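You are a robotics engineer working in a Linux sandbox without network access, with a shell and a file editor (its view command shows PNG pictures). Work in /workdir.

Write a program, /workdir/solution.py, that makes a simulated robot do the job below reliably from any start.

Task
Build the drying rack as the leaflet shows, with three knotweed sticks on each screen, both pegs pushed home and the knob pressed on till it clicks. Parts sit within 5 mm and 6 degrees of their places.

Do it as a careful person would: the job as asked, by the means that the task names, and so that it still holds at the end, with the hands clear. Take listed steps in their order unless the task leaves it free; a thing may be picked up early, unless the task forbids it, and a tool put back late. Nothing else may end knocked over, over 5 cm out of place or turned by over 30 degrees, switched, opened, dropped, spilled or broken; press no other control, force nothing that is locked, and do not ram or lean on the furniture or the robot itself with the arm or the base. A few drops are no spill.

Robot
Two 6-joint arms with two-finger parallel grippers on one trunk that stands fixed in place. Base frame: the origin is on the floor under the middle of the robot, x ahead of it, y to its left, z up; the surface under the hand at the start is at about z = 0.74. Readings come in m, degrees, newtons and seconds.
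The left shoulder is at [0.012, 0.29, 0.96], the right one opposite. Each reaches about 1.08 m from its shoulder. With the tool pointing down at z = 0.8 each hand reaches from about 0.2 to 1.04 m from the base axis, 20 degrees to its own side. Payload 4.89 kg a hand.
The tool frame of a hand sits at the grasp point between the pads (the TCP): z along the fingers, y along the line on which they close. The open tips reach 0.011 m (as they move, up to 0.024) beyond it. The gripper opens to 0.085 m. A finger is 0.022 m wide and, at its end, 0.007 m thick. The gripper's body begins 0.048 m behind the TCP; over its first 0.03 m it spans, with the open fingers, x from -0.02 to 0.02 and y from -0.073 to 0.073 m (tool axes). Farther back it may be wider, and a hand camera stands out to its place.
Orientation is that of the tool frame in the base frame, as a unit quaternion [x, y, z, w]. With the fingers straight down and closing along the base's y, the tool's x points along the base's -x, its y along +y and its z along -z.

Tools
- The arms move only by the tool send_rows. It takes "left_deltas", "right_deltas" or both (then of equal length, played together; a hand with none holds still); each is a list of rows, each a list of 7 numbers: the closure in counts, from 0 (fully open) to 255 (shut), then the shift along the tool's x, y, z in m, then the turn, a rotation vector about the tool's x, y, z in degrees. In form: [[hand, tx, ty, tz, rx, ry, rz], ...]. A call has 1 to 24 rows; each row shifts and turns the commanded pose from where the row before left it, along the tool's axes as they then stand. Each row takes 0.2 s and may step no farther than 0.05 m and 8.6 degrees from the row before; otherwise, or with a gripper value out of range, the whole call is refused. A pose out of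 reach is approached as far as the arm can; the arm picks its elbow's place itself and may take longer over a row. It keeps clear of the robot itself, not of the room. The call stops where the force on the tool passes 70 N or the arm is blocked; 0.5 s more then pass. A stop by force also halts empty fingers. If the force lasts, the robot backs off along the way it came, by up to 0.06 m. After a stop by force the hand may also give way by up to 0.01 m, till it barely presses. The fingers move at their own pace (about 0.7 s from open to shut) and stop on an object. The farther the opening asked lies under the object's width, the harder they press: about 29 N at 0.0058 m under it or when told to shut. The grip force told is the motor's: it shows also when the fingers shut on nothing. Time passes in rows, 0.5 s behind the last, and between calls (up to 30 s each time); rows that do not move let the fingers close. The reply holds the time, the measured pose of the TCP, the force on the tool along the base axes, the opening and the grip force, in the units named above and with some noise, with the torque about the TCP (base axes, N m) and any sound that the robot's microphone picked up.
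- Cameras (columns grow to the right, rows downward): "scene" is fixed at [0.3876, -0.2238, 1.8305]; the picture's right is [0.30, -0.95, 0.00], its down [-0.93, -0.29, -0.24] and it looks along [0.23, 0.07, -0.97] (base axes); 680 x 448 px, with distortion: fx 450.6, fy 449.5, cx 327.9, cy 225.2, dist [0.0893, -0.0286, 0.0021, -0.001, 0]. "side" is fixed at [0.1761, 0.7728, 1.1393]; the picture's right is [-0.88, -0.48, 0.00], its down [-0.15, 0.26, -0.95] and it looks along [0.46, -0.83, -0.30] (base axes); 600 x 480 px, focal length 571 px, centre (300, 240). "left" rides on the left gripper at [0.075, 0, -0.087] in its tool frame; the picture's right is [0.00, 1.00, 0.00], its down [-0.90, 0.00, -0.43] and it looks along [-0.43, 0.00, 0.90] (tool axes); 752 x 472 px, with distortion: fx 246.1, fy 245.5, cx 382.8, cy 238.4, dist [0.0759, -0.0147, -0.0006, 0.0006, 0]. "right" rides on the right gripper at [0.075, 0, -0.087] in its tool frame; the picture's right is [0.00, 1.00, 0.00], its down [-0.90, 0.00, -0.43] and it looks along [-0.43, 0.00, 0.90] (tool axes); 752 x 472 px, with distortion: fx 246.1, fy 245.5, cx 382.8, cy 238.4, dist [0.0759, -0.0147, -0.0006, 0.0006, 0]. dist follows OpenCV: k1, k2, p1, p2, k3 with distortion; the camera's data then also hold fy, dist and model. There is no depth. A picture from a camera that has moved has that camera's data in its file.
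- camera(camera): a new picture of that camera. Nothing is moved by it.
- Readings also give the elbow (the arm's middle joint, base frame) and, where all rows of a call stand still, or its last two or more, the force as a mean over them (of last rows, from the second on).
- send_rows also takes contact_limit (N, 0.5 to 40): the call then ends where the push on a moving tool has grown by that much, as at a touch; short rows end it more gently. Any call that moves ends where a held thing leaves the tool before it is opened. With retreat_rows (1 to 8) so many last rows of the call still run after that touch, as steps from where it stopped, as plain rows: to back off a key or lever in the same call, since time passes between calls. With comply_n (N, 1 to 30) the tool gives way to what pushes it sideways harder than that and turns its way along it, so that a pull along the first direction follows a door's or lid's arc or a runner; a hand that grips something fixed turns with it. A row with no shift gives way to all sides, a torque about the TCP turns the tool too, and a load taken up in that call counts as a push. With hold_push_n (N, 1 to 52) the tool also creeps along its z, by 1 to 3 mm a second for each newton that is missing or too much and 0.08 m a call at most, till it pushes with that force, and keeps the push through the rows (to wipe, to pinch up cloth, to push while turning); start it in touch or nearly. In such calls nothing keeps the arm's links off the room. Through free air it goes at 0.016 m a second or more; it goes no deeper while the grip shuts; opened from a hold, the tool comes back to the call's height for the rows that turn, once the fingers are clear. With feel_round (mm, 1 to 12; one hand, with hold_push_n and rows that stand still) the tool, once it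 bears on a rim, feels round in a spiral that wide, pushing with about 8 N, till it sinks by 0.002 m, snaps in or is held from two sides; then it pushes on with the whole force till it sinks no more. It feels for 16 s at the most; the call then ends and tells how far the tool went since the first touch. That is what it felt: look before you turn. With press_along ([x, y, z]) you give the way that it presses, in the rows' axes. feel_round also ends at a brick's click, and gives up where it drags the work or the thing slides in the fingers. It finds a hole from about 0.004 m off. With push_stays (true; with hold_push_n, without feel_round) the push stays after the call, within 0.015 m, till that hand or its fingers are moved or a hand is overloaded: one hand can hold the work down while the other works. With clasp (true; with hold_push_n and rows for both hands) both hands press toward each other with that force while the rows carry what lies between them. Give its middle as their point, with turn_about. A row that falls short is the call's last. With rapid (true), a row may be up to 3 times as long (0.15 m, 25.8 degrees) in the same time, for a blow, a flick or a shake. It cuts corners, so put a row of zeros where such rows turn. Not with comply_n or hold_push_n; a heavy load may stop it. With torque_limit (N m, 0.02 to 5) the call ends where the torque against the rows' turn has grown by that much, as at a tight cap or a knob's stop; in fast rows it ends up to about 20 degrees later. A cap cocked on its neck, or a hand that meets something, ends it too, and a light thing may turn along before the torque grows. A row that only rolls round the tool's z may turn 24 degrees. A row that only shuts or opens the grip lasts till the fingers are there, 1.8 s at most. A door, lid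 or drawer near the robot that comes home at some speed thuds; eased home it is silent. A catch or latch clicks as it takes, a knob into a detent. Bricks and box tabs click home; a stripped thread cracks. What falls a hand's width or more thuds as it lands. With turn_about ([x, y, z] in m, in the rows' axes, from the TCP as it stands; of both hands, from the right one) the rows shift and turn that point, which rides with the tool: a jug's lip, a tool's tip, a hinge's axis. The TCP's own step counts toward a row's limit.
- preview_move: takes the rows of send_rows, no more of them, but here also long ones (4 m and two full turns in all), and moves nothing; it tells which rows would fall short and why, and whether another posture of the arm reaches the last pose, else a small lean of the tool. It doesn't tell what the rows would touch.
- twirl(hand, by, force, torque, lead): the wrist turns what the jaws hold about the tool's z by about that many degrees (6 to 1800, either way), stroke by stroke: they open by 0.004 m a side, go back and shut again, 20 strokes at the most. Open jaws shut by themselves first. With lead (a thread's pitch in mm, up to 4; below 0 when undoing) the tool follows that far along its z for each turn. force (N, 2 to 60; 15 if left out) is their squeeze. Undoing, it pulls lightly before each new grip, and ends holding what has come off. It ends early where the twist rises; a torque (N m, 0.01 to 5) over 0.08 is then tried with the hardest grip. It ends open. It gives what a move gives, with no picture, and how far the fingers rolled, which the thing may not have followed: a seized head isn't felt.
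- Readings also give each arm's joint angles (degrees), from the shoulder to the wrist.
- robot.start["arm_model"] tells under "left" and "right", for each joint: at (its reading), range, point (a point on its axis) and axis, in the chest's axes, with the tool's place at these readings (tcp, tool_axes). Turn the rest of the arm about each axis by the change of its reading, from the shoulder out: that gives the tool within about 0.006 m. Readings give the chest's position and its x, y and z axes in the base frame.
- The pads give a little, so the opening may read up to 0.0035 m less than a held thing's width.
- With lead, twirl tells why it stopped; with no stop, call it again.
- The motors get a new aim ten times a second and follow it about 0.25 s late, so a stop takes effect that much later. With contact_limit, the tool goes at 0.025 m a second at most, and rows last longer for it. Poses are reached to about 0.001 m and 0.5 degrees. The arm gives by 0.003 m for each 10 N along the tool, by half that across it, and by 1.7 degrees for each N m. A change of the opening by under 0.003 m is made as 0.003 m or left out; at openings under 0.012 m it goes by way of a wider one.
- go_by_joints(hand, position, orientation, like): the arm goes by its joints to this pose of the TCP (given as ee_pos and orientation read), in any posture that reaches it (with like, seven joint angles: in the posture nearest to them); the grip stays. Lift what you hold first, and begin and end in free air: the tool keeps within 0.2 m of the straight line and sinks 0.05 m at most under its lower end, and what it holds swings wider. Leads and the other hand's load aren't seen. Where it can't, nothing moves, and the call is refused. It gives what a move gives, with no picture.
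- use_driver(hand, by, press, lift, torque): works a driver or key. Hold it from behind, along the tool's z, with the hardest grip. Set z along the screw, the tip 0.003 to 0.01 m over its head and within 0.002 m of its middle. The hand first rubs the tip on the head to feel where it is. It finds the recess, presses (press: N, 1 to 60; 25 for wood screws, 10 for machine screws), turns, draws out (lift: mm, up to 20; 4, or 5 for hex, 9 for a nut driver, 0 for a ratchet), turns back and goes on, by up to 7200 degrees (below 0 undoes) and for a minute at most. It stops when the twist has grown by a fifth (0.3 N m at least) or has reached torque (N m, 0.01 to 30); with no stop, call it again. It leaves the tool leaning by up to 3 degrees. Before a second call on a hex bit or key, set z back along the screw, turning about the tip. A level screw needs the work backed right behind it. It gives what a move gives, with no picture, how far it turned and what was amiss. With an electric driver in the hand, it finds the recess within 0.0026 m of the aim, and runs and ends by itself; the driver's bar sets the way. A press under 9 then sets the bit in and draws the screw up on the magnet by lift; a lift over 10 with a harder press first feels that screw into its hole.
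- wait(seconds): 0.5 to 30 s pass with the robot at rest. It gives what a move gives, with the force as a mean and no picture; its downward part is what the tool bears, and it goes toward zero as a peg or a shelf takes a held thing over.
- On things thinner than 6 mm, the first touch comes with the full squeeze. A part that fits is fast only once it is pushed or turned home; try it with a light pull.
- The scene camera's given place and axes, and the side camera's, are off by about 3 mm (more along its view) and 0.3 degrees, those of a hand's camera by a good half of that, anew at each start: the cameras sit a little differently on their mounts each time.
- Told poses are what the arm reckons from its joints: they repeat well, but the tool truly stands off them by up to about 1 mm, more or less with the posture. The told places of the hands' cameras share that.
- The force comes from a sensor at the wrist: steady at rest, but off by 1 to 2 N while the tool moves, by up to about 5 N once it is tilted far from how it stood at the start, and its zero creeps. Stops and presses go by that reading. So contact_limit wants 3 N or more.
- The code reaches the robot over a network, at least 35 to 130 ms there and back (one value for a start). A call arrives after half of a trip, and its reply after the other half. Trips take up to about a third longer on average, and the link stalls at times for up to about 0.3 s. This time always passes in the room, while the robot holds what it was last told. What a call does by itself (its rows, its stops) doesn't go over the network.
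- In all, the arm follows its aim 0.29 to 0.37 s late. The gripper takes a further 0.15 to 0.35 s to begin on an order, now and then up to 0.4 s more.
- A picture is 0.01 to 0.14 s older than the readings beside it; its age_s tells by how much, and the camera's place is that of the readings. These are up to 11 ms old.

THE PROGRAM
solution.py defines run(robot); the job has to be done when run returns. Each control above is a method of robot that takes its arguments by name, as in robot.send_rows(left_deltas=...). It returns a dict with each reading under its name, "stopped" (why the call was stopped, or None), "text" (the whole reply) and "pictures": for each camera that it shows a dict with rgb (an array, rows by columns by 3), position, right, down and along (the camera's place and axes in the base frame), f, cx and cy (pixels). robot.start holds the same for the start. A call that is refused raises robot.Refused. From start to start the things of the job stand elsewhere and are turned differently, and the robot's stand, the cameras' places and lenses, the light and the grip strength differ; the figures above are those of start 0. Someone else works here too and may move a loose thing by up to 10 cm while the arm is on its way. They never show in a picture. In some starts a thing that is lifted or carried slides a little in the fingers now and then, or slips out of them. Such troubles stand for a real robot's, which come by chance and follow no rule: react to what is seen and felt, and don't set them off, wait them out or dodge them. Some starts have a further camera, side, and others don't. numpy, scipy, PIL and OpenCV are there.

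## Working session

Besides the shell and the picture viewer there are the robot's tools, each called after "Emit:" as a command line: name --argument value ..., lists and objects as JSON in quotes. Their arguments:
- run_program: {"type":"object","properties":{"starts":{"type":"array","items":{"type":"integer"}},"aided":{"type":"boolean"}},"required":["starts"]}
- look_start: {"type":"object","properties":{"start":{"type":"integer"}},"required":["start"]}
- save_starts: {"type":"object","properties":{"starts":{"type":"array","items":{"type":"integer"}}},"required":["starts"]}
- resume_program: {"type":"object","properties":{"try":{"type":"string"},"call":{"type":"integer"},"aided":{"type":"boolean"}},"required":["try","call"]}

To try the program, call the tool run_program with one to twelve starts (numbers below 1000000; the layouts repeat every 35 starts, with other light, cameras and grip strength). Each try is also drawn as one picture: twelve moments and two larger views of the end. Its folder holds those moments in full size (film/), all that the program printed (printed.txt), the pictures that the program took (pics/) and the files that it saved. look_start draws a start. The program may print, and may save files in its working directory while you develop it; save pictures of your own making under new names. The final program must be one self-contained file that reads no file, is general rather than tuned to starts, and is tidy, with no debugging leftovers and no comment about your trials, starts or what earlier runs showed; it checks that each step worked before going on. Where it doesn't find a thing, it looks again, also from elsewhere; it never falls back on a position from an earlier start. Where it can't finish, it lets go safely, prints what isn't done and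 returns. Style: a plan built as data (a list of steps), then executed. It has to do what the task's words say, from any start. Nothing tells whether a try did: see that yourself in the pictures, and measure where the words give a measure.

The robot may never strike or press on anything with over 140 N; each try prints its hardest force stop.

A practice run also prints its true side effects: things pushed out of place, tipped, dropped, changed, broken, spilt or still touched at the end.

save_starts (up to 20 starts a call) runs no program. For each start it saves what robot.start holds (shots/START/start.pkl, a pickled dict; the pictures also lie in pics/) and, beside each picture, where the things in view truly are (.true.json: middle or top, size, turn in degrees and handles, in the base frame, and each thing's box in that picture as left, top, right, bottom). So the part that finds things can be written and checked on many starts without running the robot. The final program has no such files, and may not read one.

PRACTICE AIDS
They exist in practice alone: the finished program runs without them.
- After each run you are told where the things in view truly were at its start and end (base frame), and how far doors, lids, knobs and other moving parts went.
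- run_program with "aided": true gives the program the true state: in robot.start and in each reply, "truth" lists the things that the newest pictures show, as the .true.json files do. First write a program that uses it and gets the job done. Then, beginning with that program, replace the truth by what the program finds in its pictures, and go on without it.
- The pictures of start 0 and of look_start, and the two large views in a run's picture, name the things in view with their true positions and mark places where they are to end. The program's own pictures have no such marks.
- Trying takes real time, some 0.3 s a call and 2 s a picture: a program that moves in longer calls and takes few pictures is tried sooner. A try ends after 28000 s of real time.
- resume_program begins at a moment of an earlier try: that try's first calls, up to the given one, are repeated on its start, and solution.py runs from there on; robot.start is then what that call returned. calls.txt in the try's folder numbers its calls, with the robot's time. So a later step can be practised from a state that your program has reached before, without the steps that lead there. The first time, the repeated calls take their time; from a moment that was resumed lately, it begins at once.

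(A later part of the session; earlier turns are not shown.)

```bash
cd /workdir; cat work/new/j_job.py src/z_dev.py work/build.py
```

```text
# ---------------------------------------------------------------------------
# Carrying out the plan
# ---------------------------------------------------------------------------

SQUEEZE = 6.5
ATTEMPTS = 7
HEAD_AND_TENON = 25.2
KNOB_TOP = 27.4
PRESS_FORCES = (25, 40, 50)


class Job(Scout):
    def __init__(self, robot):
        super().__init__(robot)
        self.refused = robot.Refused
        self.carrying = None
        self.setbacks = Counter()
        self.actions = {"fit": self.fit, "push home": self.push_home, "press on": self.press_on}

    def undone(self, plan):
        built = self.world.built()
        return [step for step in plan if step.name not in built or step.action not in built[step.name].done]

    def carry_out(self, plan):
        """Always works on the first step that is not done, so one that comes undone is done again."""
        while self.undone(plan):
            step = self.undone(plan)[0]
            checkpoint(self, step)  # dev
            try:
                self.catch_up(step)
                self.actions[step.action](step)
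            except (Setback, self.refused) as setback:
                print(f"{step}: {setback}")
                note("SETBACK", step, setback)  # dev
                self.setbacks[step] += 1
                self.safely(self.back_off)
                if self.setbacks[step] == ATTEMPTS:
                    return

    def safely(self, action, *arguments):
        try:
            action(*arguments)
        except (Setback, self.refused) as setback:
            print(setback)
            note("UNSAFE", setback)  # dev

    def finish(self):
        self.safely(self.put_back)
        for arm in self.arms:
            self.safely(self.park, arm)

    def catch_up(self, step):
        """Looks round till nothing is missing; a small part that stays hidden may wait till its turn."""
        if self.carrying and not (self.stale and self.carrying.step is step):
            self.put_back()
        wanted = step.action == "fit" and not self.world.loose(step.kind)
        for _ in STATION_CHANGES if self.stale or wanted else ():
            self.survey()
            if not self.missing(NEEDED):
                break
        if "base" not in self.world.built() or step.action == "fit" and not self.world.loose(step.kind):
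            raise Setback(f"no {step.kind.name if self.world.built() else 'base'} was found")

    def back_off(self):
        """Withdraws a hand that has stopped at its work, and gives up a part that has left its fingers."""
        for arm in self.arms:
            if arm.load and not arm.holds():
                self.lose(arm.load)
                arm.load = self.carrying = None
            if arm.load:
                arm.move(*arm.way_back, contact_limit=10)
            elif arm.depth:
                arm.move(arm.T @ shift(z=-arm.depth))
            arm.way_back, arm.depth = [], 0

    # Taking a part and setting it down

    def fit(self, step):
        choice = self.carrying or self.take(self.pick(step))
        self.set_in(step, choice)
        self.check(step, choice.thing, choice.arm)

    def pick(self, step):
        """A way to do the step; a part that lies in the rack is taken before any other."""
        things = self.world.loose(step.kind)
        things = [thing for thing in things if self.world.in_rack(thing)] or things
        choice = choose(self.world, self.arms, step, things)
        if choice is None:
            raise Setback(f"no {step.kind.name} can be taken and set in")
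        return choice

    def take(self, choice):
        thing, arm, handling = choice.thing, choice.arm, HANDLING[choice.thing.kind]
        thing.spoilt[arm, choice.grasp, choice.spin] += 1
        arm.grip(choice.opening)
        self.travel(arm, choice.taking @ shift(z=-HOVER))
        self.sight_loose(thing, arm.look())
        if pick_room(self.world, thing, arm, choice.taking, choice.opening) < min(ROOM_WANTED) - 1:
            raise Setback(f"the fingers have no room at the {thing.kind.name}")
        arm.advance(choice.taking)
        arm.grip(handling.width - SQUEEZE)
        if abs(arm.opening - handling.width) > 3.5:
            arm.grip(choice.opening)
            raise Setback(f"the {thing.kind.name} was not gripped")
        arm.load, arm.in_hand, arm.held_at = thing, inv(choice.hold), arm.opening
        choice.origin = arm.T @ arm.in_hand
        self.carrying = choice
        return choice

    def set_in(self, step, choice):
        """Brings the part to its seat, looking on the way and trying a little aside where it is blocked."""
        arm, world = choice.arm, self.world

        def poses():
            return way(world, step, choice.seat, arm.in_hand)

        def observe():
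            view = arm.look()
            self.sight_load(arm, view)
            if step.hosts:
                self.sight_rack(view, step.hosts, choice.thing)
            choice.seat = best_seat(world, step, arm, choice.seat)

        rest = rest_of(poses(), arm.T) if arm.depth else None
        if not (rest and self.seat(step, arm, rest)):
            if arm.depth:
                arm.move(*(arm.way_back or [shift(z=HOVER) @ arm.T]))
            arm.way_back, arm.depth = [], 0
            self.travel(arm, poses()[0])
            observe()
            for nudge in step.nudges:
                arm.way_back, arm.depth = poses()[:1], step.way_out
                arm.move(poses()[1])
                observe()
                *ahead, last = poses()[1:]
                ahead = [pose(world.target(step)[:3, :3] @ nudge) @ T for T in ahead]
                arm.move(ahead[0])
                if self.seat(step, arm, [*ahead, last]):
                    break
            else:
                raise Setback(f"the {step.kind.name} does not go in")
        self.let_go(arm, step.way_out)

    def seat(self, step, arm, poses):
        """Moves gently through the poses, slowest where the part enters; tells whether it got to the last."""
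        arm.way_back, arm.depth = way(self.world, step, self.carrying.seat, arm.in_hand)[-2::-1], step.way_out
        mouth = between(poses[0], poses[1], min(1, 8 / max(apart(*poses[:2])[0], 1)))
        arm.move(*swept(poses[0], mouth, stride=2.1)[1:], *poses[1:], contact_limit=step.push)
        note("seated", (twist_between(poses[-1], arm.T) * 1000).round(1))  # dev
        return apart(arm.T, poses[-1])[0] < step.short

    def let_go(self, arm, way_out):
        arm.load.T, release = arm.T @ arm.in_hand, HANDLING[arm.load.kind].release
        arm.load = self.carrying = None
        arm.grip(release)
        arm.move(arm.T @ shift(z=-way_out))
        arm.way_back, arm.depth = [], 0

    def put_back(self):
        """Returns the part in hand to where it was taken."""
        if self.carrying:
            arm = self.carrying.arm
            goal = self.carrying.origin @ inv(arm.in_hand)
            if apart(arm.T, goal)[0] > 5:
                self.travel(arm, shift(z=HOVER) @ goal)
                arm.move(goal, contact_limit=5)
            self.let_go(arm, HOVER)

    def check(self, step, thing, arm):
        """Looks whether the part is in its place, if need be from further off; only then is the step done."""
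        for last in (False, True):
            view = arm.look()
            self.sight_rack(view, step.hosts, thing)
            thing.T = target = self.world.target(step)
            result = self.refit(thing, [view], np.array(step.leeway) / 2, target)
            error = twist_between(target, result.T) / np.repeat([MM, np.radians(1)], 3)
            note("check", step, believed(result), error.round(1))  # dev
            if believed(result) and (np.abs(error) < step.leeway).all():
                thing.name, thing.place = step.name, step.place
                thing.done.add(step.action)
                return
            if not last:
                self.travel(arm, vantage(self.world, arm, thing))
        thing.T, thing.name, thing.done = result.T, "", set()
        if not believed(result):
            self.lose(thing)
        raise Setback(f"the {step.kind.name} is not in its place")

    # Making parts fast

    def come_to(self, step, holds, opening):
        """Brings an empty hand to the first possible of the `holds`, given in the frame of the step's place."""
        thing = self.world.built()[step.name]
        arm, hold = choose_approach(self.world, self.arms, self.world.target(step), holds, opening, thing)
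        arm.grip(opening)
        self.travel(arm, self.world.target(step) @ hold @ shift(z=-HOVER))
        self.sight_rack(arm.look(), step.hosts)
        return thing, arm, self.world.target(step) @ hold

    def push_home(self, step):
        """Pinches the peg's head against the tenon, so that the push does not rack the sides."""
        holds = [grasp((-2.6, 0, 5.3 + 0.36 * corner(lean)), side, lean, HEAD_AND_TENON)
                 for lean in (0, 12, -12, 24, -24) for side in (90, -90)]
        peg, arm, goal = self.come_to(step, holds, 74)
        arm.advance(goal)
        arm.grip(HEAD_AND_TENON - SQUEEZE)
        pinched = arm.opening
        note("pinched", pinched)  # dev
        arm.grip(50)
        self.back_off()
        if pinched > HEAD_AND_TENON + 1.5:
            raise Setback("the peg has not gone home")
        self.check(step, peg, arm)

    def press_on(self, step):
        """Presses the knob with the shut fingertips, harder each time, till it clicks."""
        holds = [grasp((0, 0, KNOB_TOP + corner(lean)), side, lean, 0)
                 for lean in (0, 12, -12) for side in (90, -90, 45, -45, 135, -135, 0, 180)]
        knob, arm, goal = self.come_to(step, holds, 0)
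        arm.depth = HOVER
        arm.move(goal @ shift(z=-15), goal @ shift(z=2), contact_limit=5)
        for force in PRESS_FORCES:
            if not arm.clicks:
                arm.send([np.zeros(6)] * 12, hold_push_n=force)
        self.back_off()
        arm.grip(50)
        self.check(step, knob, arm)


def run(robot):
    job = Job(robot)
    restore(job)  # dev
    job.carry_out(PLAN)
    job.finish()
    undone = job.undone(PLAN)
    print("Not done: " + "; ".join(map(str, undone)) if undone else "The drying rack is built.")


# ---- dev harness (not in the final build) ----
import os, pickle, time, json, traceback
_LOG = None
_CALLS = [0]
_T0 = time.time()
DEV = {}
np.set_printoptions(precision=3, suppress=True, linewidth=200, legacy="1.25")
KINDS = [side_kind, leaflet_kind, *mat_kinds, base_kind, rail_kind, screen_kind, stick_kind, knob_kind, holder_kind, peg_kind]


def note(*a):
    global _LOG
    if _LOG is None:
        _LOG = open("log.txt", "w")
    print(f"[{_CALLS[0]}]", *a, file=_LOG, flush=True)


def brief(r, old=None):
    s = f"e{r.edges:.2f} c{r.colour:.2f} n{r.count} at {(r.T[:3, 3] * 1000).round(1).tolist()} h{heading(r.T[:, 0]):.1f}"
    if old is not None:
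        s += f" d{((r.T[:3, 3] - old[:3, 3]) * 1000).round(1).tolist()} r{np.degrees(rotvec(r.T @ inv(old))).round(1).tolist()}"
    return s


def log_move(arm, rows, options, goal):
    r = arm.reply
    sound = [l for l in r["text"].splitlines() if any(w in l.lower() for w in ("sound", "click", "thud", "heard", "fell", "short"))]
    e = (arm.T[:3, 3] - goal[:3, 3]) * 1000
    note("  mv", arm.name[0], len(rows), options or "", "t", r["time_s"], (arm.T[:3, 3] * 1000).round(1).tolist(), "err", e.round(1).tolist(), round(apart(arm.T, goal)[1], 2),
         "F", arm.reading("force").tolist(), "w", round(arm.opening, 1), "M", arm.reading("moment").tolist(), "STOP " + r["stopped"][:90] if r["stopped"] else "")
    extra = [l for l in r["text"].splitlines() if not l.startswith(("time_s", "left_", "right_", "chest", "stopped in row")) and "joints allow" not in l]
    if extra:
        note("  TEXT", *extra)


def log_view(arm, view):
    told = view.T @ inv(CAMERA_MOUNT)
    note("  pic", arm.name[0], "told-tool", ((told[:3, 3] - arm.T[:3, 3]) * 1000).round(2).tolist(), round(apart(told, arm.T)[1], 2))
    job = DEV["job"]
    with open("views.pkl", "ab") as f:
        pickle.dump(dict(call=_CALLS[0], arm=arm.name, T=arm.T, opening=arm.opening, **state_of(job)), f)


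def state_of(job):
    w = job.world
    return dict(things=[(KINDS.index(t.kind), t.T, t.name, t.place) for t in w.things], fixtures=[T for _, T in w.fixtures[1:]],
                surveys=job.surveys, arms=[dict(asked=a.asked, mount=a.mount, in_hand=a.in_hand,
                                                load=w.things.index(a.load) if a.load in w.things else None) for a in job.arms])


def set_state(job, s):
    w = job.world
    w.things = [Thing(KINDS[k], T, name, place) for k, T, name, place in s["things"]]
    w.fixtures[1:] = [(SIDE_HOLDER, T) for T in s["fixtures"]]
    job.surveys = s["surveys"]
    for a, d in zip(job.arms, s["arms"]):
        a.asked, a.mount, a.in_hand = d["asked"], d["mount"], d["in_hand"]
        a.load = None if d["load"] is None else w.things[d["load"]]


def checkpoint(job, step):
    note("STEP", step.name, "cpu %.0f real %.0f" % (time.process_time(), time.time() - _T0))
    pickle.dump(dict(state_of(job), start=DEV["start"]), open(f"state_{_CALLS[0]}.pkl", "wb"))
    if DEV.get("until") == step.name:
        raise KeyboardInterrupt


def restore(job):
    DEV["job"] = job
    if "resume" in DEV:
        set_state(job, DEV["resume"])
    return "resume" in DEV


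class Counting:
    def __init__(self, robot):
        self._r, self.start, self.Refused = robot, dict(robot.start), robot.Refused

    def __getattr__(self, name):
        def call(*a, **k):
            _CALLS[0] += 1
            return getattr(self._r, name)(*a, **k)
        return call


_run = run


def run(robot):
    robot = Counting(robot)
    if os.path.exists("/workdir/work/dev.json"):
        DEV.update(json.load(open("/workdir/work/dev.json")))
    if DEV.get("state"):
        DEV["resume"] = pickle.load(open(DEV["state"], "rb"))
        _CALLS[0] = int(DEV["state"].split("_")[-1][:-4])
        first = DEV["resume"]["start"]
        now = dict(robot.start)
        _init = Arm.__init__

        def init(self, r, name):
            r.start = first
            _init(self, r, name)
            self.reply = now
            self.aim = self.T
        Arm.__init__ = init
        DEV["start"] = first
    else:
        DEV["start"] = {k: v for k, v in robot.start.items() if k != "pictures"}
    try:
        if DEV.get("script"):
            exec(open(DEV["script"]).read(), dict(globals(), robot=robot))
        else:
            _run(robot)
    except KeyboardInterrupt:
        pass
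    except Exception:
        note(traceback.format_exc())
        print(traceback.format_exc()[-300:])
    note("END cpu %.0f real %.0f" % (time.process_time(), time.time() - _T0))
import sys,glob,json,re
final='final' in sys.argv
out=''
for f in sorted(glob.glob('/workdir/src/*.py')):
    if final and 'z_dev' in f: continue
    s=open(f).read()
    if final: s=''.join(l for l in s.splitlines(True) if not l.rstrip().endswith('# dev'))
    out+=s
compile(out,'solution.py','exec')
open('/workdir/solution.py','w').write(out)
json.dump(dict(a.split('=',1) for a in sys.argv[1:] if '=' in a),open('/workdir/work/dev.json','w'))
print('built',len(out.splitlines()),'lines', 'final' if final else 'dev')
```

```bash
cd /workdir; cat work/src_ctx3/e_arm.py | sed -n 60,200p; ls work/src_ctx3; cat work/src_ctx3/h*.py work/src_ctx3/i*.py 2>/dev/null | head -330
```

```text
EFFORT = np.array([0.04, 0.02, 0.02, 0.01, 0.01, 0.03])


class Arm:
    """`aim` is the pose that the arm is taken to be told; the readings scatter about it and keep it true."""

    def __init__(self, robot, name):
        self.robot, self.name = robot, name
        self.reply = robot.start
        self.chain = Chain(robot.start, name, self.T)
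        self.aim = self.T
        self.asked = FULL_OPENING
        self.mount = None
        self.load = None
        self.in_hand = np.eye(4)

    def reading(self, what):
        return np.array(self.reply[f"{self.name}_{what}"], float)

    @property
    def T(self):
        return pose(self.reading("ee_pos"), Rotation.from_quat(self.reading("orientation")).as_matrix())

    @property
    def joints(self):
        return np.radians(self.reading("joint angles"))[self.chain.used]

    @property
    def opening(self):
        return float(self.reading("grip_width")) / MM

    @property
    def shapes(self):
        return hand_shapes(round(self.opening))

    def effort(self, *postures):
        """Roughly the seconds that it takes to go through the postures."""
        return sum(np.degrees(np.abs(b - a)) @ EFFORT for a, b in zip((self.joints, *postures), postures))

    def send(self, twists, **options):
        """Sends rows; tells why they were cut short, or None."""
        closure = int(round(np.clip(255 * (1 - self.asked / FULL_OPENING), 0, 255)))
        rows = [[closure, *map(float, t[:3]), *map(float, np.degrees(t[3:]))] for t in twists]
        goal = reduce(nudged, twists, self.aim)
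        self.reply = self.robot.send_rows(**{f"{self.name}_deltas": rows}, **options)
        log_move(self, rows, options, goal)  # dev
        distance, angle = apart(goal, self.T)
        self.aim = between(goal, self.T, 0.35 if distance < 1.5 and angle < 0.7 else 1)
        return self.reply["stopped"]

    def move(self, *poses, stride=40, **options):
        """Straight moves through the poses."""
        stops = swept(self.aim, *poses, stride=stride)[1:]
        for first in range(0, len(stops), 24):
            chunk = [self.aim, *stops[first:first + 24]]
            stopped = self.send([twist_between(a, b) for a, b in zip(chunk, chunk[1:])], **options)
            if stopped:
                return stopped
        return None

    def grip(self, opening):
        if opening != self.asked:
            self.asked = opening
            self.send([np.zeros(6)])

    def look(self):
        """A new picture from this hand, placed by the tool's pose and the camera's true mount."""
        view = View(self.robot.camera(camera=self.name)["pictures"][self.name])
        log_view(self, view)  # dev
        view.T = self.T @ (CAMERA_MOUNT if self.mount is None else self.mount)
        view.blockers = [(shape, self.T) for shape in self.shapes]
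        return view
a_geo.py
b_shapes.py
c_vis.py
d_find.py
e_arm.py
f_plan.py
g_world.py
h_job.py
z_dev.py


# ---------------------------------------------------------------------------
# Carrying out the plan
# ---------------------------------------------------------------------------

DOWN = turn(Y, 180)
PARKING = {"left": pose((0.36, 0.62, 1.10)) @ DOWN, "right": pose((0.36, -0.70, 1.10)) @ DOWN}
STATIONS = {"left": ((0.44, 0.32), (0.74, 0.32), (0.70, 0.03)), "right": ((0.42, -0.60), (0.74, -0.58), (0.76, -0.26), (0.44, -0.18))}
UNSEEN = (TABLE, pose((0, 0, 1.0)))
SURVEYED = (side_kind, leaflet_kind, *mat_kinds, base_kind, rail_kind, screen_kind, stick_kind, knob_kind, holder_kind, peg_kind)
HOVER = 50
SQUEEZE = 6.5
ATTEMPTS = 6


@dataclass
class Choice:
    """One way to do a step: poses are as in Handling."""
    thing: Thing
    arm: Arm
    grasp: np.ndarray
    spin: np.ndarray
    opening: float
    seat: np.ndarray


class Job:
    def __init__(self, robot):
        self.arms = [Arm(robot, name) for name in ("left", "right")]
        self.world = World()
        self.surveys = 0

    # Getting about

    def travel(self, arm, goal):
        for other in self.arms:
            if other is not arm and apart(other.T, PARKING[other.name])[0] > 20:
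                self.go(other, PARKING[other.name])
        self.go(arm, goal)

    def go(self, arm, goal):
        obstacles = self.world.placed(arm.load) + ([] if self.surveys else [UNSEEN])
        stopped = arm.move(*route(arm, goal, obstacles), stride=45)
        if stopped:
            raise Setback(f"stopped on the way ({stopped})")

    # Looking

    def survey(self):
        """Looks over the whole table, each time from other places, and adds what is missing."""
        offset = turn(Z, (0, 60, -60)[self.surveys % 3]), pose(((0, 0, 0), (0.07, 0.08, 0.03), (-0.05, -0.07, -0.02))[self.surveys % 3])
        views = []
        for arm in self.arms:
            arm.grip(FULL_OPENING)
            own = []
            for x, y in STATIONS[arm.name]:
                self.travel(arm, offset[1] @ pose((x, y, 1.08)) @ offset[0] @ DOWN)
                own.append(arm.look())
            if arm.mount is None:
                arm.mount = calibrated_mount(own)
                for view in own:
                    view.T = view.T @ inv(CAMERA_MOUNT) @ arm.mount
            views += own
        self.surveys += 1
        self.discover(views, SURVEYED)

    def discover(self, views, kinds, area=WORK_AREA):
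        world, finder = self.world, None
        for kind in kinds:
            missing = kind.count - sum(thing.kind is kind for thing in world.things)
            if missing:
                finder = finder or Finder(views, [t.placed for t in world.things if t.kind is side_kind], area)
                for found in finder.find(kind, world.placed(), missing):
                    world.things.append(Thing(kind, found.T))
                    note("found", kind.name, brief(found))  # dev
                    if kind is side_kind:
                        world.fixtures.append((SIDE_HOLDER, found.T))
                        finder = None

    def sight(self, thing, views, doubt):
        """Refits a thing that should be about where it was."""
        result = judge(thing.kind, thing.T, views, self.world.placed(thing, *(arm.load for arm in self.arms)), doubt)
        note("sight", thing.name or thing.kind.name, brief(result, thing.T))  # dev
        if believed(result):
            thing.T = result.T
        return believed(result)

    def sight_rack(self, view, others, hosts):
        """Refits the rack as a whole, then the parts that are to take the next one."""
        built = self.world.built()
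        frame = [thing for thing in built.values() if thing.kind in (base_kind, side_kind, rail_kind)]
        result = fit([thing.placed for thing in frame], [view], self.world.placed(*frame, *others), (2, 2, 0.7, 0.15, 0.15, 1))
        note("rack", brief(result, frame[0].T))  # dev
        if result.count < 50:
            return
        if result.edges < 0.25:
            raise Setback("the rack is not where it was")
        moved = result.T @ inv(frame[0].T)
        for thing in built.values():
            thing.T = moved @ thing.T
        for name in hosts:
            self.sight(built[name], [view], (0.5, 0.5, 0.4, 0.15, 0.15, 0.3))

    def sight_load(self, arm, view):
        """Finds how the part sits in the fingers: it can only slide and swing between the pads."""
        thing, width = arm.load, HANDLING[arm.load.kind].width
        if abs(arm.opening - width) > 3.5:
            raise Setback(f"the {thing.kind.name} is not in the fingers")
        pads = arm.T @ shift(z=tip_depth(width) - 8)
        results = [judge(thing.kind, arm.T @ arm.in_hand, [view], self.world.placed(thing), (loose, 0.3, loose, 0.3, loose, 0.3), pads)
                   for loose in (1.5, 5)]
        result = max(results, key=lambda r: r.edges + 0.03 * (r is results[0]))
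        note("load", [brief(r, arm.T @ arm.in_hand) for r in results])  # dev
        if believed(result):
            arm.in_hand = inv(arm.T) @ result.T
        thing.T = arm.T @ arm.in_hand
        view.blockers.append(thing.placed)

    # Choosing a part, a hand and a grasp

    def way(self, step, seat, in_hand, nudge=np.eye(4)):
        """The tool's poses on a part's way in, down to its seat."""
        target = self.world.target(step)
        offsets = [offset @ shift(z=-max(step.place[2, 3] / MM - 27, 0)) if step.kind is stick_kind else offset
                   for offset in HANDLING[step.kind].way_in]
        return [target @ offset @ seat @ inv(in_hand) for offset in (*(nudge @ offset for offset in offsets), np.eye(4))]

    def seat_room(self, step, arm, seat, in_hand, thing):
        way = self.way(step, seat, in_hand)
        poses = [*swept(*way, stride=25)[::-1], *swept(way[-1], self.way_out(step, way[-1]), stride=25)]
        return room(arm, poses, HANDLING[step.kind].release, self.world.placed(thing))

    def way_out(self, step, T):
        """Back along the fingers till the camera is above the sides."""
        top = self.world.built()["base"].T[2, 3] + 0.17
        return T @ shift(z=-max(45, (top - T[2, 3]) / MM - 35 if step.kind is stick_kind else 0))

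    def pick_room(self, thing, arm, T, opening):
        obstacles = self.world.placed(thing)
        if thing.kind is stick_kind and thing.T[2, 3] > MAT_Z + 5.5 * MM:
            obstacles.append((CLEATS, thing.T))
        poses = [*swept(T, T @ shift(z=-HOVER), stride=17), shift(z=HOVER) @ T]
        return room(arm, poses, opening, obstacles)

    def choose(self, step, things):
        """The handiest of the best grasps that have room both where a part lies and where it is to go."""
        handling, target = HANDLING[step.kind], self.world.target(step)
        seat_room = lru_cache(maxsize=None)(
            lambda arm, g, s: self.seat_room(step, arm, handling.seats[s], inv(handling.grasps[g][1]), None))
        pick_room = lru_cache(maxsize=None)(lambda thing, arm, g, s, opening: self.pick_room(
            thing, arm, thing.T @ handling.spins[s] @ handling.grasps[g][1], opening))

        @lru_cache(maxsize=None)
        def options(rank):
            found = []
            for g, arm in itertools.product((g for g, entry in enumerate(handling.grasps) if entry[0] == rank), self.arms):
                hold = handling.grasps[g][1]
                seats = [(s, arm.chain.solve(target @ seat @ hold)) for s, seat in enumerate(handling.seats)]
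                picks = [(thing, p, arm.chain.solve(thing.T @ spin @ hold)) for thing in things for p, spin in enumerate(handling.spins)]
                found += [(arm.effort(taking, setting) + 3 * (s // 2) + p // 2, thing, arm, g, p, s)
                          for s, setting in seats if setting is not None for thing, p, taking in picks if taking is not None]
            return sorted(found, key=lambda option: option[0])

        ranks = sorted({rank for rank, _ in handling.grasps})
        for rank, wanted in [*itertools.product(ranks, ROOM_WANTED[:-1]), *itertools.product(ranks, ROOM_WANTED[-1:])]:
            for _, thing, arm, g, p, s in options(rank):
                for opening in handling.openings if seat_room(arm, g, s) >= wanted else ():
                    if pick_room(thing, arm, g, p, opening) >= wanted:
                        note("choice", arm.name, "wanted", wanted, "grasp", g, "spin", p, "opening", opening, "seat", s)  # dev
                        return Choice(thing, arm, handling.grasps[g][1], handling.spins[p], opening, handling.seats[s])
        raise Setback(f"no {step.kind.name} can be taken and set in")

    # Taking and setting a part

    def take(self, step):
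        if not self.world.loose(step.kind):
            self.survey()
        choice = self.choose(step, self.world.loose(step.kind))
        thing, arm, handling = choice.thing, choice.arm, HANDLING[step.kind]
        arm.grip(choice.opening)
        self.travel(arm, thing.T @ choice.spin @ choice.grasp @ shift(z=-HOVER))
        if not self.sight(thing, [arm.look()], (2.5, 2.5, 2, 1.5, 1.5, 3)):
            self.world.things.remove(thing)
            raise Setback(f"the {step.kind.name} is not where it was")
        goal = thing.T @ choice.spin @ choice.grasp
        arm.move(goal @ shift(z=-22))
        stopped = arm.move(goal, contact_limit=6)
        if stopped and apart(arm.T, goal)[0] > 2:
            arm.move(goal @ shift(z=-HOVER))
            raise Setback(f"the fingers met something on their way to the {step.kind.name}")
        arm.grip(handling.width - SQUEEZE)
        if abs(arm.opening - handling.width) > 3.5:
            arm.grip(choice.opening)
            arm.move(goal @ shift(z=-HOVER))
            raise Setback(f"the {step.kind.name} was not gripped")
        arm.load, arm.in_hand = thing, inv(choice.grasp)
        arm.move(shift(z=HOVER) @ arm.T)
        return choice

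    def set_in(self, step, choice):
        arm, thing, handling = choice.arm, choice.thing, HANDLING[step.kind]

        def observe():
            view = arm.look()
            self.sight_load(arm, view)
            self.sight_rack(view, [thing], step.hosts)

        self.travel(arm, self.way(step, choice.seat, arm.in_hand)[0])
        observe()
        for nudge in handling.nudges:
            if handling.looks > 1:
                arm.move(self.way(step, choice.seat, arm.in_hand)[1])
                observe()
            way = self.way(step, choice.seat, arm.in_hand, nudge)[handling.looks - 1:]
            arm.move(way[0])
            mouth = between(way[0], way[1], min(1, 8 / apart(way[0], way[1])[0]))
            stopped = arm.move(*swept(way[0], mouth, stride=2.1)[1:], *way[1:], contact_limit=handling.push)
            note("seated", (twist_between(way[-1], arm.T) * 1000).round(1))  # dev
            if apart(arm.T, way[-1])[0] < 3:
                break
        else:
            raise GiveUp("blocked")
        observe()  # dev
        note("INSEAT", step.name, (twist_between(self.world.target(step), thing.T) * 1000).round(1))  # dev
        arm.grip(handling.release)
        arm.load = None
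        arm.move(self.way_out(step, arm.T))

    def check(self, step, choice):
        thing, view = choice.thing, choice.arm.look()
        thing.T = self.world.target(step)
        self.sight_rack(view, [], ())
        thing.T = self.world.target(step)
        seen = self.sight(thing, [view], (2, 2, 1.5, 1, 1, 2))
        distance, angle = apart(thing.T, self.world.target(step))
        note("check", seen, round(distance, 1), round(angle, 1))  # dev
        thing.name, thing.place = step.name, step.place

    def adopt_base(self):
        """Takes the side of the base that faces the robot, or else its left, as the rack's front."""
        base = self.world.loose(base_kind)[0]
        base.name, base.place = "base", np.eye(4)
        if base.T[:3, 1] @ (1, -0.6, 0) < 0:
            base.T = base.T @ HALF_TURN

    def do(self, step):
        for _ in range(ATTEMPTS):
            try:
                choice = self.take(step)
                self.set_in(step, choice)
                self.check(step, choice)
                return
            except Setback as setback:
                print(f"{step.name}: {setback}")
                note("SETBACK", setback)  # dev
                if any(arm.load for arm in self.arms):
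                    raise GiveUp("load")
        raise GiveUp(step.name)


class GiveUp(Exception):
    pass


def run(robot):
    job = Job(robot)
    if not restore(job):  # dev
        job.survey()
        job.adopt_base()
    for step in PLAN:
        if step.name in job.world.built():  # dev
            continue  # dev
        checkpoint(job, step)  # dev
        job.do(step)
    for arm in job.arms:
        job.go(arm, PARKING[arm.name])
```

```bash
cd /workdir; cat work/dev.py work/p1.py work/p2.py work/both.sh work/lg.sh work/t3.py work/mk.py
```

```text
import sys,json,glob,time,pickle,os
for _f in sorted(glob.glob('/workdir/src/*.py')): exec(compile(open(_f).read(),_f,'exec'))
np.set_printoptions(precision=3,suppress=True,linewidth=170)
def load(f,opening=85):
    f=f.replace('.png','').replace('.json','')
    d=json.load(open(f+'.json')); d['rgb']=cv2.imread(f+'.png')[:,:,::-1]; v=View(d); v.name=f
    if 'left' in f or 'right' in f: v.blockers=[(sh,v.T@inv(CAMERA_MOUNT)) for sh in hand_shapes(opening)]
    return v
def truth(s):
    T={}
    for c in ['scene','left','right','side']:
        try: d=json.load(open(f'/workdir/shots/{s}/pics/000_{c}.true.json'))
        except: continue
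        for t in d['things']: T[(t['name'],tuple(t['centre']))]=t
    return list(T.values())
def img(v): return np.clip(255*(v.rgb/255)**0.8,0,255).astype(np.uint8)[:,:,::-1].copy()
def draw(shape,T,views,others=(),tile=400,pad=15,text=""):
    ims=[]
    for v in views:
        o=Outline(shape,T,v,others,3,saturation)
        if not len(o.local): continue
        lo=o.pixels.min(0)-pad; hi=o.pixels.max(0)+pad; s=tile/(hi-lo).max()
        A=np.array([[s,0,-lo[0]*s],[0,s,-lo[1]*s]])
        im=cv2.warpAffine(img(v),A,(tile,tile),flags=cv2.INTER_CUBIC)
        for p,b in zip((o.pixels-lo)*s,o.bare): cv2.circle(im,(int(p[0]*8),int(p[1]*8)),7,(255,0,0) if b else (0,255,255),-1,cv2.LINE_AA,3)
        cv2.putText(im,text,(3,14),0,0.45,(0,0,255),1)
        ims.append(im)
    return ims
def tiles(ims,cols,out='/workdir/work/m.png'):
    ims=ims+[0*ims[0]]*(-len(ims)%cols)
    cv2.imwrite(out,np.vstack([np.hstack(ims[i:i+cols]) for i in range(0,len(ims),cols)]))
def survey(s): return [load(f) for f in sorted(glob.glob(f'/workdir/runs/007_start{s}/pics/*.png')) if 'scene' not in f and 'side' not in f and '000_' not in f]
def calib(V):
    for h in ('left','right'):
        W=[v for v in V if h in v.name]
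        if W:
            m=calibrated_mount(W)
            for v in W: v.T=v.T@inv(CAMERA_MOUNT)@m
    return V
def records(run):
    out=[]
    with open(f'/workdir/runs/{run}/views.pkl','rb') as f:
        while True:
            try: out.append(pickle.load(f))
            except EOFError: break
    pics=sorted(p for p in glob.glob(f'/workdir/runs/{run}/pics/*.png') if '000_' not in p and ('left' in p or 'right' in p))
    pics=pics[len(pics)-len(out):]
    for r,p in zip(out,pics):
        r['file']=p
    return {r['call']:r for r in out}
def rview(r):
    v=load(r['file']); a=r['arms'][r['arm']=='right']
    v.told=v.T
    v.T=r['T']@(CAMERA_MOUNT if a['mount'] is None else a['mount']); v.blockers=[(s,r['T']) for s in hand_shapes(round(r['opening']))]
    return v
def rworld(r):
    w=World(); w.things=[Thing(KINDS[k],T,n,p) for k,T,n,p in r['things']]; w.fixtures+=[(SIDE_HOLDER,T) for T in r['fixtures']]
    return w
def show(T): return f"{(T[:3,3]*1000).round(1).tolist()} r{np.degrees(rotvec(T)).round(2).tolist()}"
def overlay(v,placed,box=None,scale=3,others=()):
    im=img(v)
    if box is None: box=(0,0,*v.size)
    x0,y0,x1,y1=box
    im=cv2.resize(im[y0:y1,x0:x1],None,fx=scale,fy=scale,interpolation=cv2.INTER_CUBIC)
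    for k,(s,T) in enumerate(placed):
        o=Outline(s,T,v,[*others,*placed[:k],*placed[k+1:]],3,saturation)
        for p,b in zip((o.pixels+0.5-(x0,y0))*scale-0.5,o.bare): cv2.circle(im,(int(p[0]*8),int(p[1]*8)),7,(255,0,0) if b else (0,255,255),-1,cv2.LINE_AA,3)
    return im
class FakeRobot:
    def __init__(s,start): s.start=start
def job_at(path):
    st=pickle.load(open(path,'rb')); job=Job(FakeRobot(st['start'])); set_state(job,st); DEV['job']=job; return job
def stepn(name): return next(s for s in PLAN if s.name.startswith(name))
def layout_views(s):
    if s<12: return calib(survey(s))
    run=glob.glob(f'/workdir/runs/0[12][90]_start{s}')[0].split('/')[-1]
    arms=pickle.load(open(f'/workdir/work/lay/{s}.pkl','rb'))['arms']; V=[]
    for r in records(run).values():
        r['arms']=arms; V.append(rview(r))
    return V
exec(open('/workdir/work/dev.py').read())
os.chdir('/tmp')
import io
def note(*a): LOG.append(a)
def teleport(arm,T):
    q=arm.chain.solve(T); r=dict(arm.reply); full=np.array(r[f'{arm.name}_joint angles'],float); full[arm.chain.used]=np.degrees(q)
    r[f'{arm.name}_joint angles']=full; r[f'{arm.name}_ee_pos']=T[:3,3]; r[f'{arm.name}_orientation']=Rotation.from_matrix(T[:3,:3]).as_quat(); arm.reply=r
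def opening(arm,w): arm.reply=dict(arm.reply); arm.reply[f'{arm.name}_grip_width']=w/1000
for s in map(int,sys.argv[1:]):
    job=job_at(f'/workdir/work/lay/{s}.pkl'); w=job.world; out=[]; t0=time.time()
    for a in job.arms: teleport(a,PARKING[a.name])
    for step in PLAN:
        if step.action!='fit': continue
        LOG=[]; things=w.loose(step.kind)
        c=choose(w,job.arms,step,things) if things else None
        if c is None:
            if things: pickle.dump(dict(state_of(job),start=pickle.load(open(f'/workdir/work/lay/{s}.pkl','rb'))['start']),open(f'/tmp/no_{s}_{step.name.replace(" ","_")}.pkl','wb'))
            out.append(f"[{'NO' if things else 'unseen'} {step.name[:12]}]"); t=things[0] if things else Thing(step.kind,np.eye(4))
            if not things: w.things.append(t)
        else:
            t=c.thing; l=LOG[-1]; out.append(f"{c.arm.name[0]}{c.grasp}"+{1.4:'',0.3:'~',-1.0:'!'}[l[3]])
            try:
                for a in job.arms:
                    if a is not c.arm: teleport(a,PARKING[a.name])
                opening(c.arm,c.opening); route(c.arm,c.taking@shift(z=-HOVER),w.placed()); teleport(c.arm,shift(z=HOVER)@c.taking)
                opening(c.arm,HANDLING[step.kind].width); c.arm.load,c.arm.in_hand=t,inv(c.hold); W=way(w,step,c.seat,c.arm.in_hand)
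                route(c.arm,W[0],w.placed(t)); teleport(c.arm,W[-1]@shift(z=-step.way_out))
            except Setback as e: out.append(f'[ROUTE {c.arm.load is not None}]')
            c.arm.load=None
        t.T=w.target(step); t.name,t.place=step.name,step.place
    print(s,' '.join(out),f'{time.time()-t0:.0f}s',flush=True)
exec(open('/workdir/work/dev.py').read())
os.chdir('/tmp')
def why(job,arm,poses,opening,obst):
    tips,body=hand_shapes(round(opening)); out=[]
    names={id(t.T):t.name or t.kind.name for t in job.world.things}
    if any(arm.chain.solve(T) is None for T in poses): return -99,'ik'
    for s,U in obst:
        nm=names.get(id(U),'fix')
        out+=[(min(gap(tips,T,s,U) for T in poses)*1000,'tip:'+nm),(min(gap(body,T,s,U) for T in poses)*1000-3,'body:'+nm),(min(arm_clearance(arm,arm.chain.solve(T),[(s,U)]) for T in poses)*1000-3,'arm:'+nm)]
    v,n=min(out); return round(v,1),n
for f in sys.argv[1:]:
    job=job_at(f); w=job.world; nm=f.split('_',2)[2][:-4].replace('_',' '); step=stepn(nm); H=HANDLING[step.kind]
    print('==',f,'target',(w.target(step)[:2,3]*1000).round(),round(heading(w.target(step)[:,0])))
    for t in w.loose(step.kind):
        print('  thing',(t.T[:3,3]*1000).round(),'hx',round(heading(t.T[:,0])),'hz',round(heading(t.T[:,2])))
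        for arm in job.arms:
            P=[max(why(job,arm,[t.T@sp@h,t.T@sp@h@shift(z=-50)],H.openings[-1],w.placed(t)) for sp in H.spins[:4]) for _,h in H.grasps]
            S=[max(seat_room(w,step,arm,s,inv(h),[t]) for s in step.seats) for _,h in H.grasps]
            print('   ',arm.name,'picks ok',[g for g,p in enumerate(P) if p[0]>-1],'seats ok',[g for g,p in enumerate(S) if p>-1],'why',dict(Counter(p[1] for p in P if p[0]<=-1)), 'best',max(P))
#!/bin/bash
# both.sh script [layouts...] : runs on two cores
export OMP_NUM_THREADS=1 OPENBLAS_NUM_THREADS=1; sc=$1; shift; L=(${@:-$(seq 0 34)}); n=$(( (${#L[@]}+1)/2 ))
(python /workdir/work/$sc ${L[@]:0:$n} > /tmp/a.txt 2>&1 & python /workdir/work/$sc ${L[@]:$n} > /tmp/b.txt 2>&1; wait); cat /tmp/a.txt /tmp/b.txt | cut -c1-${W:-200}
#!/bin/bash
# compact log: lg.sh RUN [pattern]
grep -E "${2:-STEP|choice|seated|INSEAT|check|STOP|TEXT|SETBACK|END|Error|Traceback}" /workdir/runs/$1/log.txt | cut -c1-${3:-170}
exec(open('/workdir/work/dev.py').read())
A=records(sys.argv[1]); bx=eval(sys.argv[2]); sc=500/(bx[2]-bx[0])
ims=[]
for c in sys.argv[3:]:
    raw=c.endswith('r'); r=A[int(c.rstrip('r'))]; v=rview(r); w=rworld(r)
    im=overlay(v,[] if raw else [t.placed for t in w.things if t.name],bx,sc); cv2.putText(im,c,(3,20),0,0.7,(0,0,255),2); ims.append(im)
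tiles(ims,min(3,len(ims)))
exec(open('/workdir/work/dev.py').read())
os.chdir('/tmp')
for s in map(int,sys.argv[1:]):
    job=job_at(f'/workdir/work/lay/{s}.pkl'); V=layout_views(s); w=job.world; o=[]
    F=Finder(V,[t.placed for t in w.things if t.kind is side_kind]); B=w.built()['base']
    w.things=[t for t in w.things if t.kind.tint]
    for k in (leaflet_kind,*mat_kinds):
        f=F.find(k,w.placed(),1); w.things+=[Thing(k,r.T) for r in f]
        o.append([f"e{r.edges:.2f} c{r.colour:.2f} {((r.T[:2,3]-B.T[:2,3])*1000).round().astype(int).tolist()} {heading(r.T[:,0]):.0f}" for r in f] or F.tested[:3])
    st=pickle.load(open(f'/workdir/work/lay/{s}.pkl','rb')); st['things']=state_of(job)['things']; pickle.dump(st,open(f'/workdir/work/lay/{s}.pkl','wb'))
    print(s,*o)
```

```bash
cd /workdir; cat > work/v1.py <<'E'
import cv2,sys,numpy as np
ims=[]
for s in sys.argv[1:]:
    im=cv2.imread(f'/workdir/shots/{s}/pics/000_scene.png'); im=im[60:400,60:620]; im=cv2.resize(im,None,fx=1.0,fy=1.0); cv2.putText(im,s,(3,24),0,0.9,(0,0,255),2); ims.append(im)
ims+=[0*ims[0]]*(-len(ims)%3)
cv2.imwrite('/workdir/work/m.png',np.vstack([np.hstack(ims[i:i+3]) for i in range(0,len(ims),3)]))
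E
python work/v1.py 14 17 31 28 6 20 13 25 30
```

```text
(no output)
```

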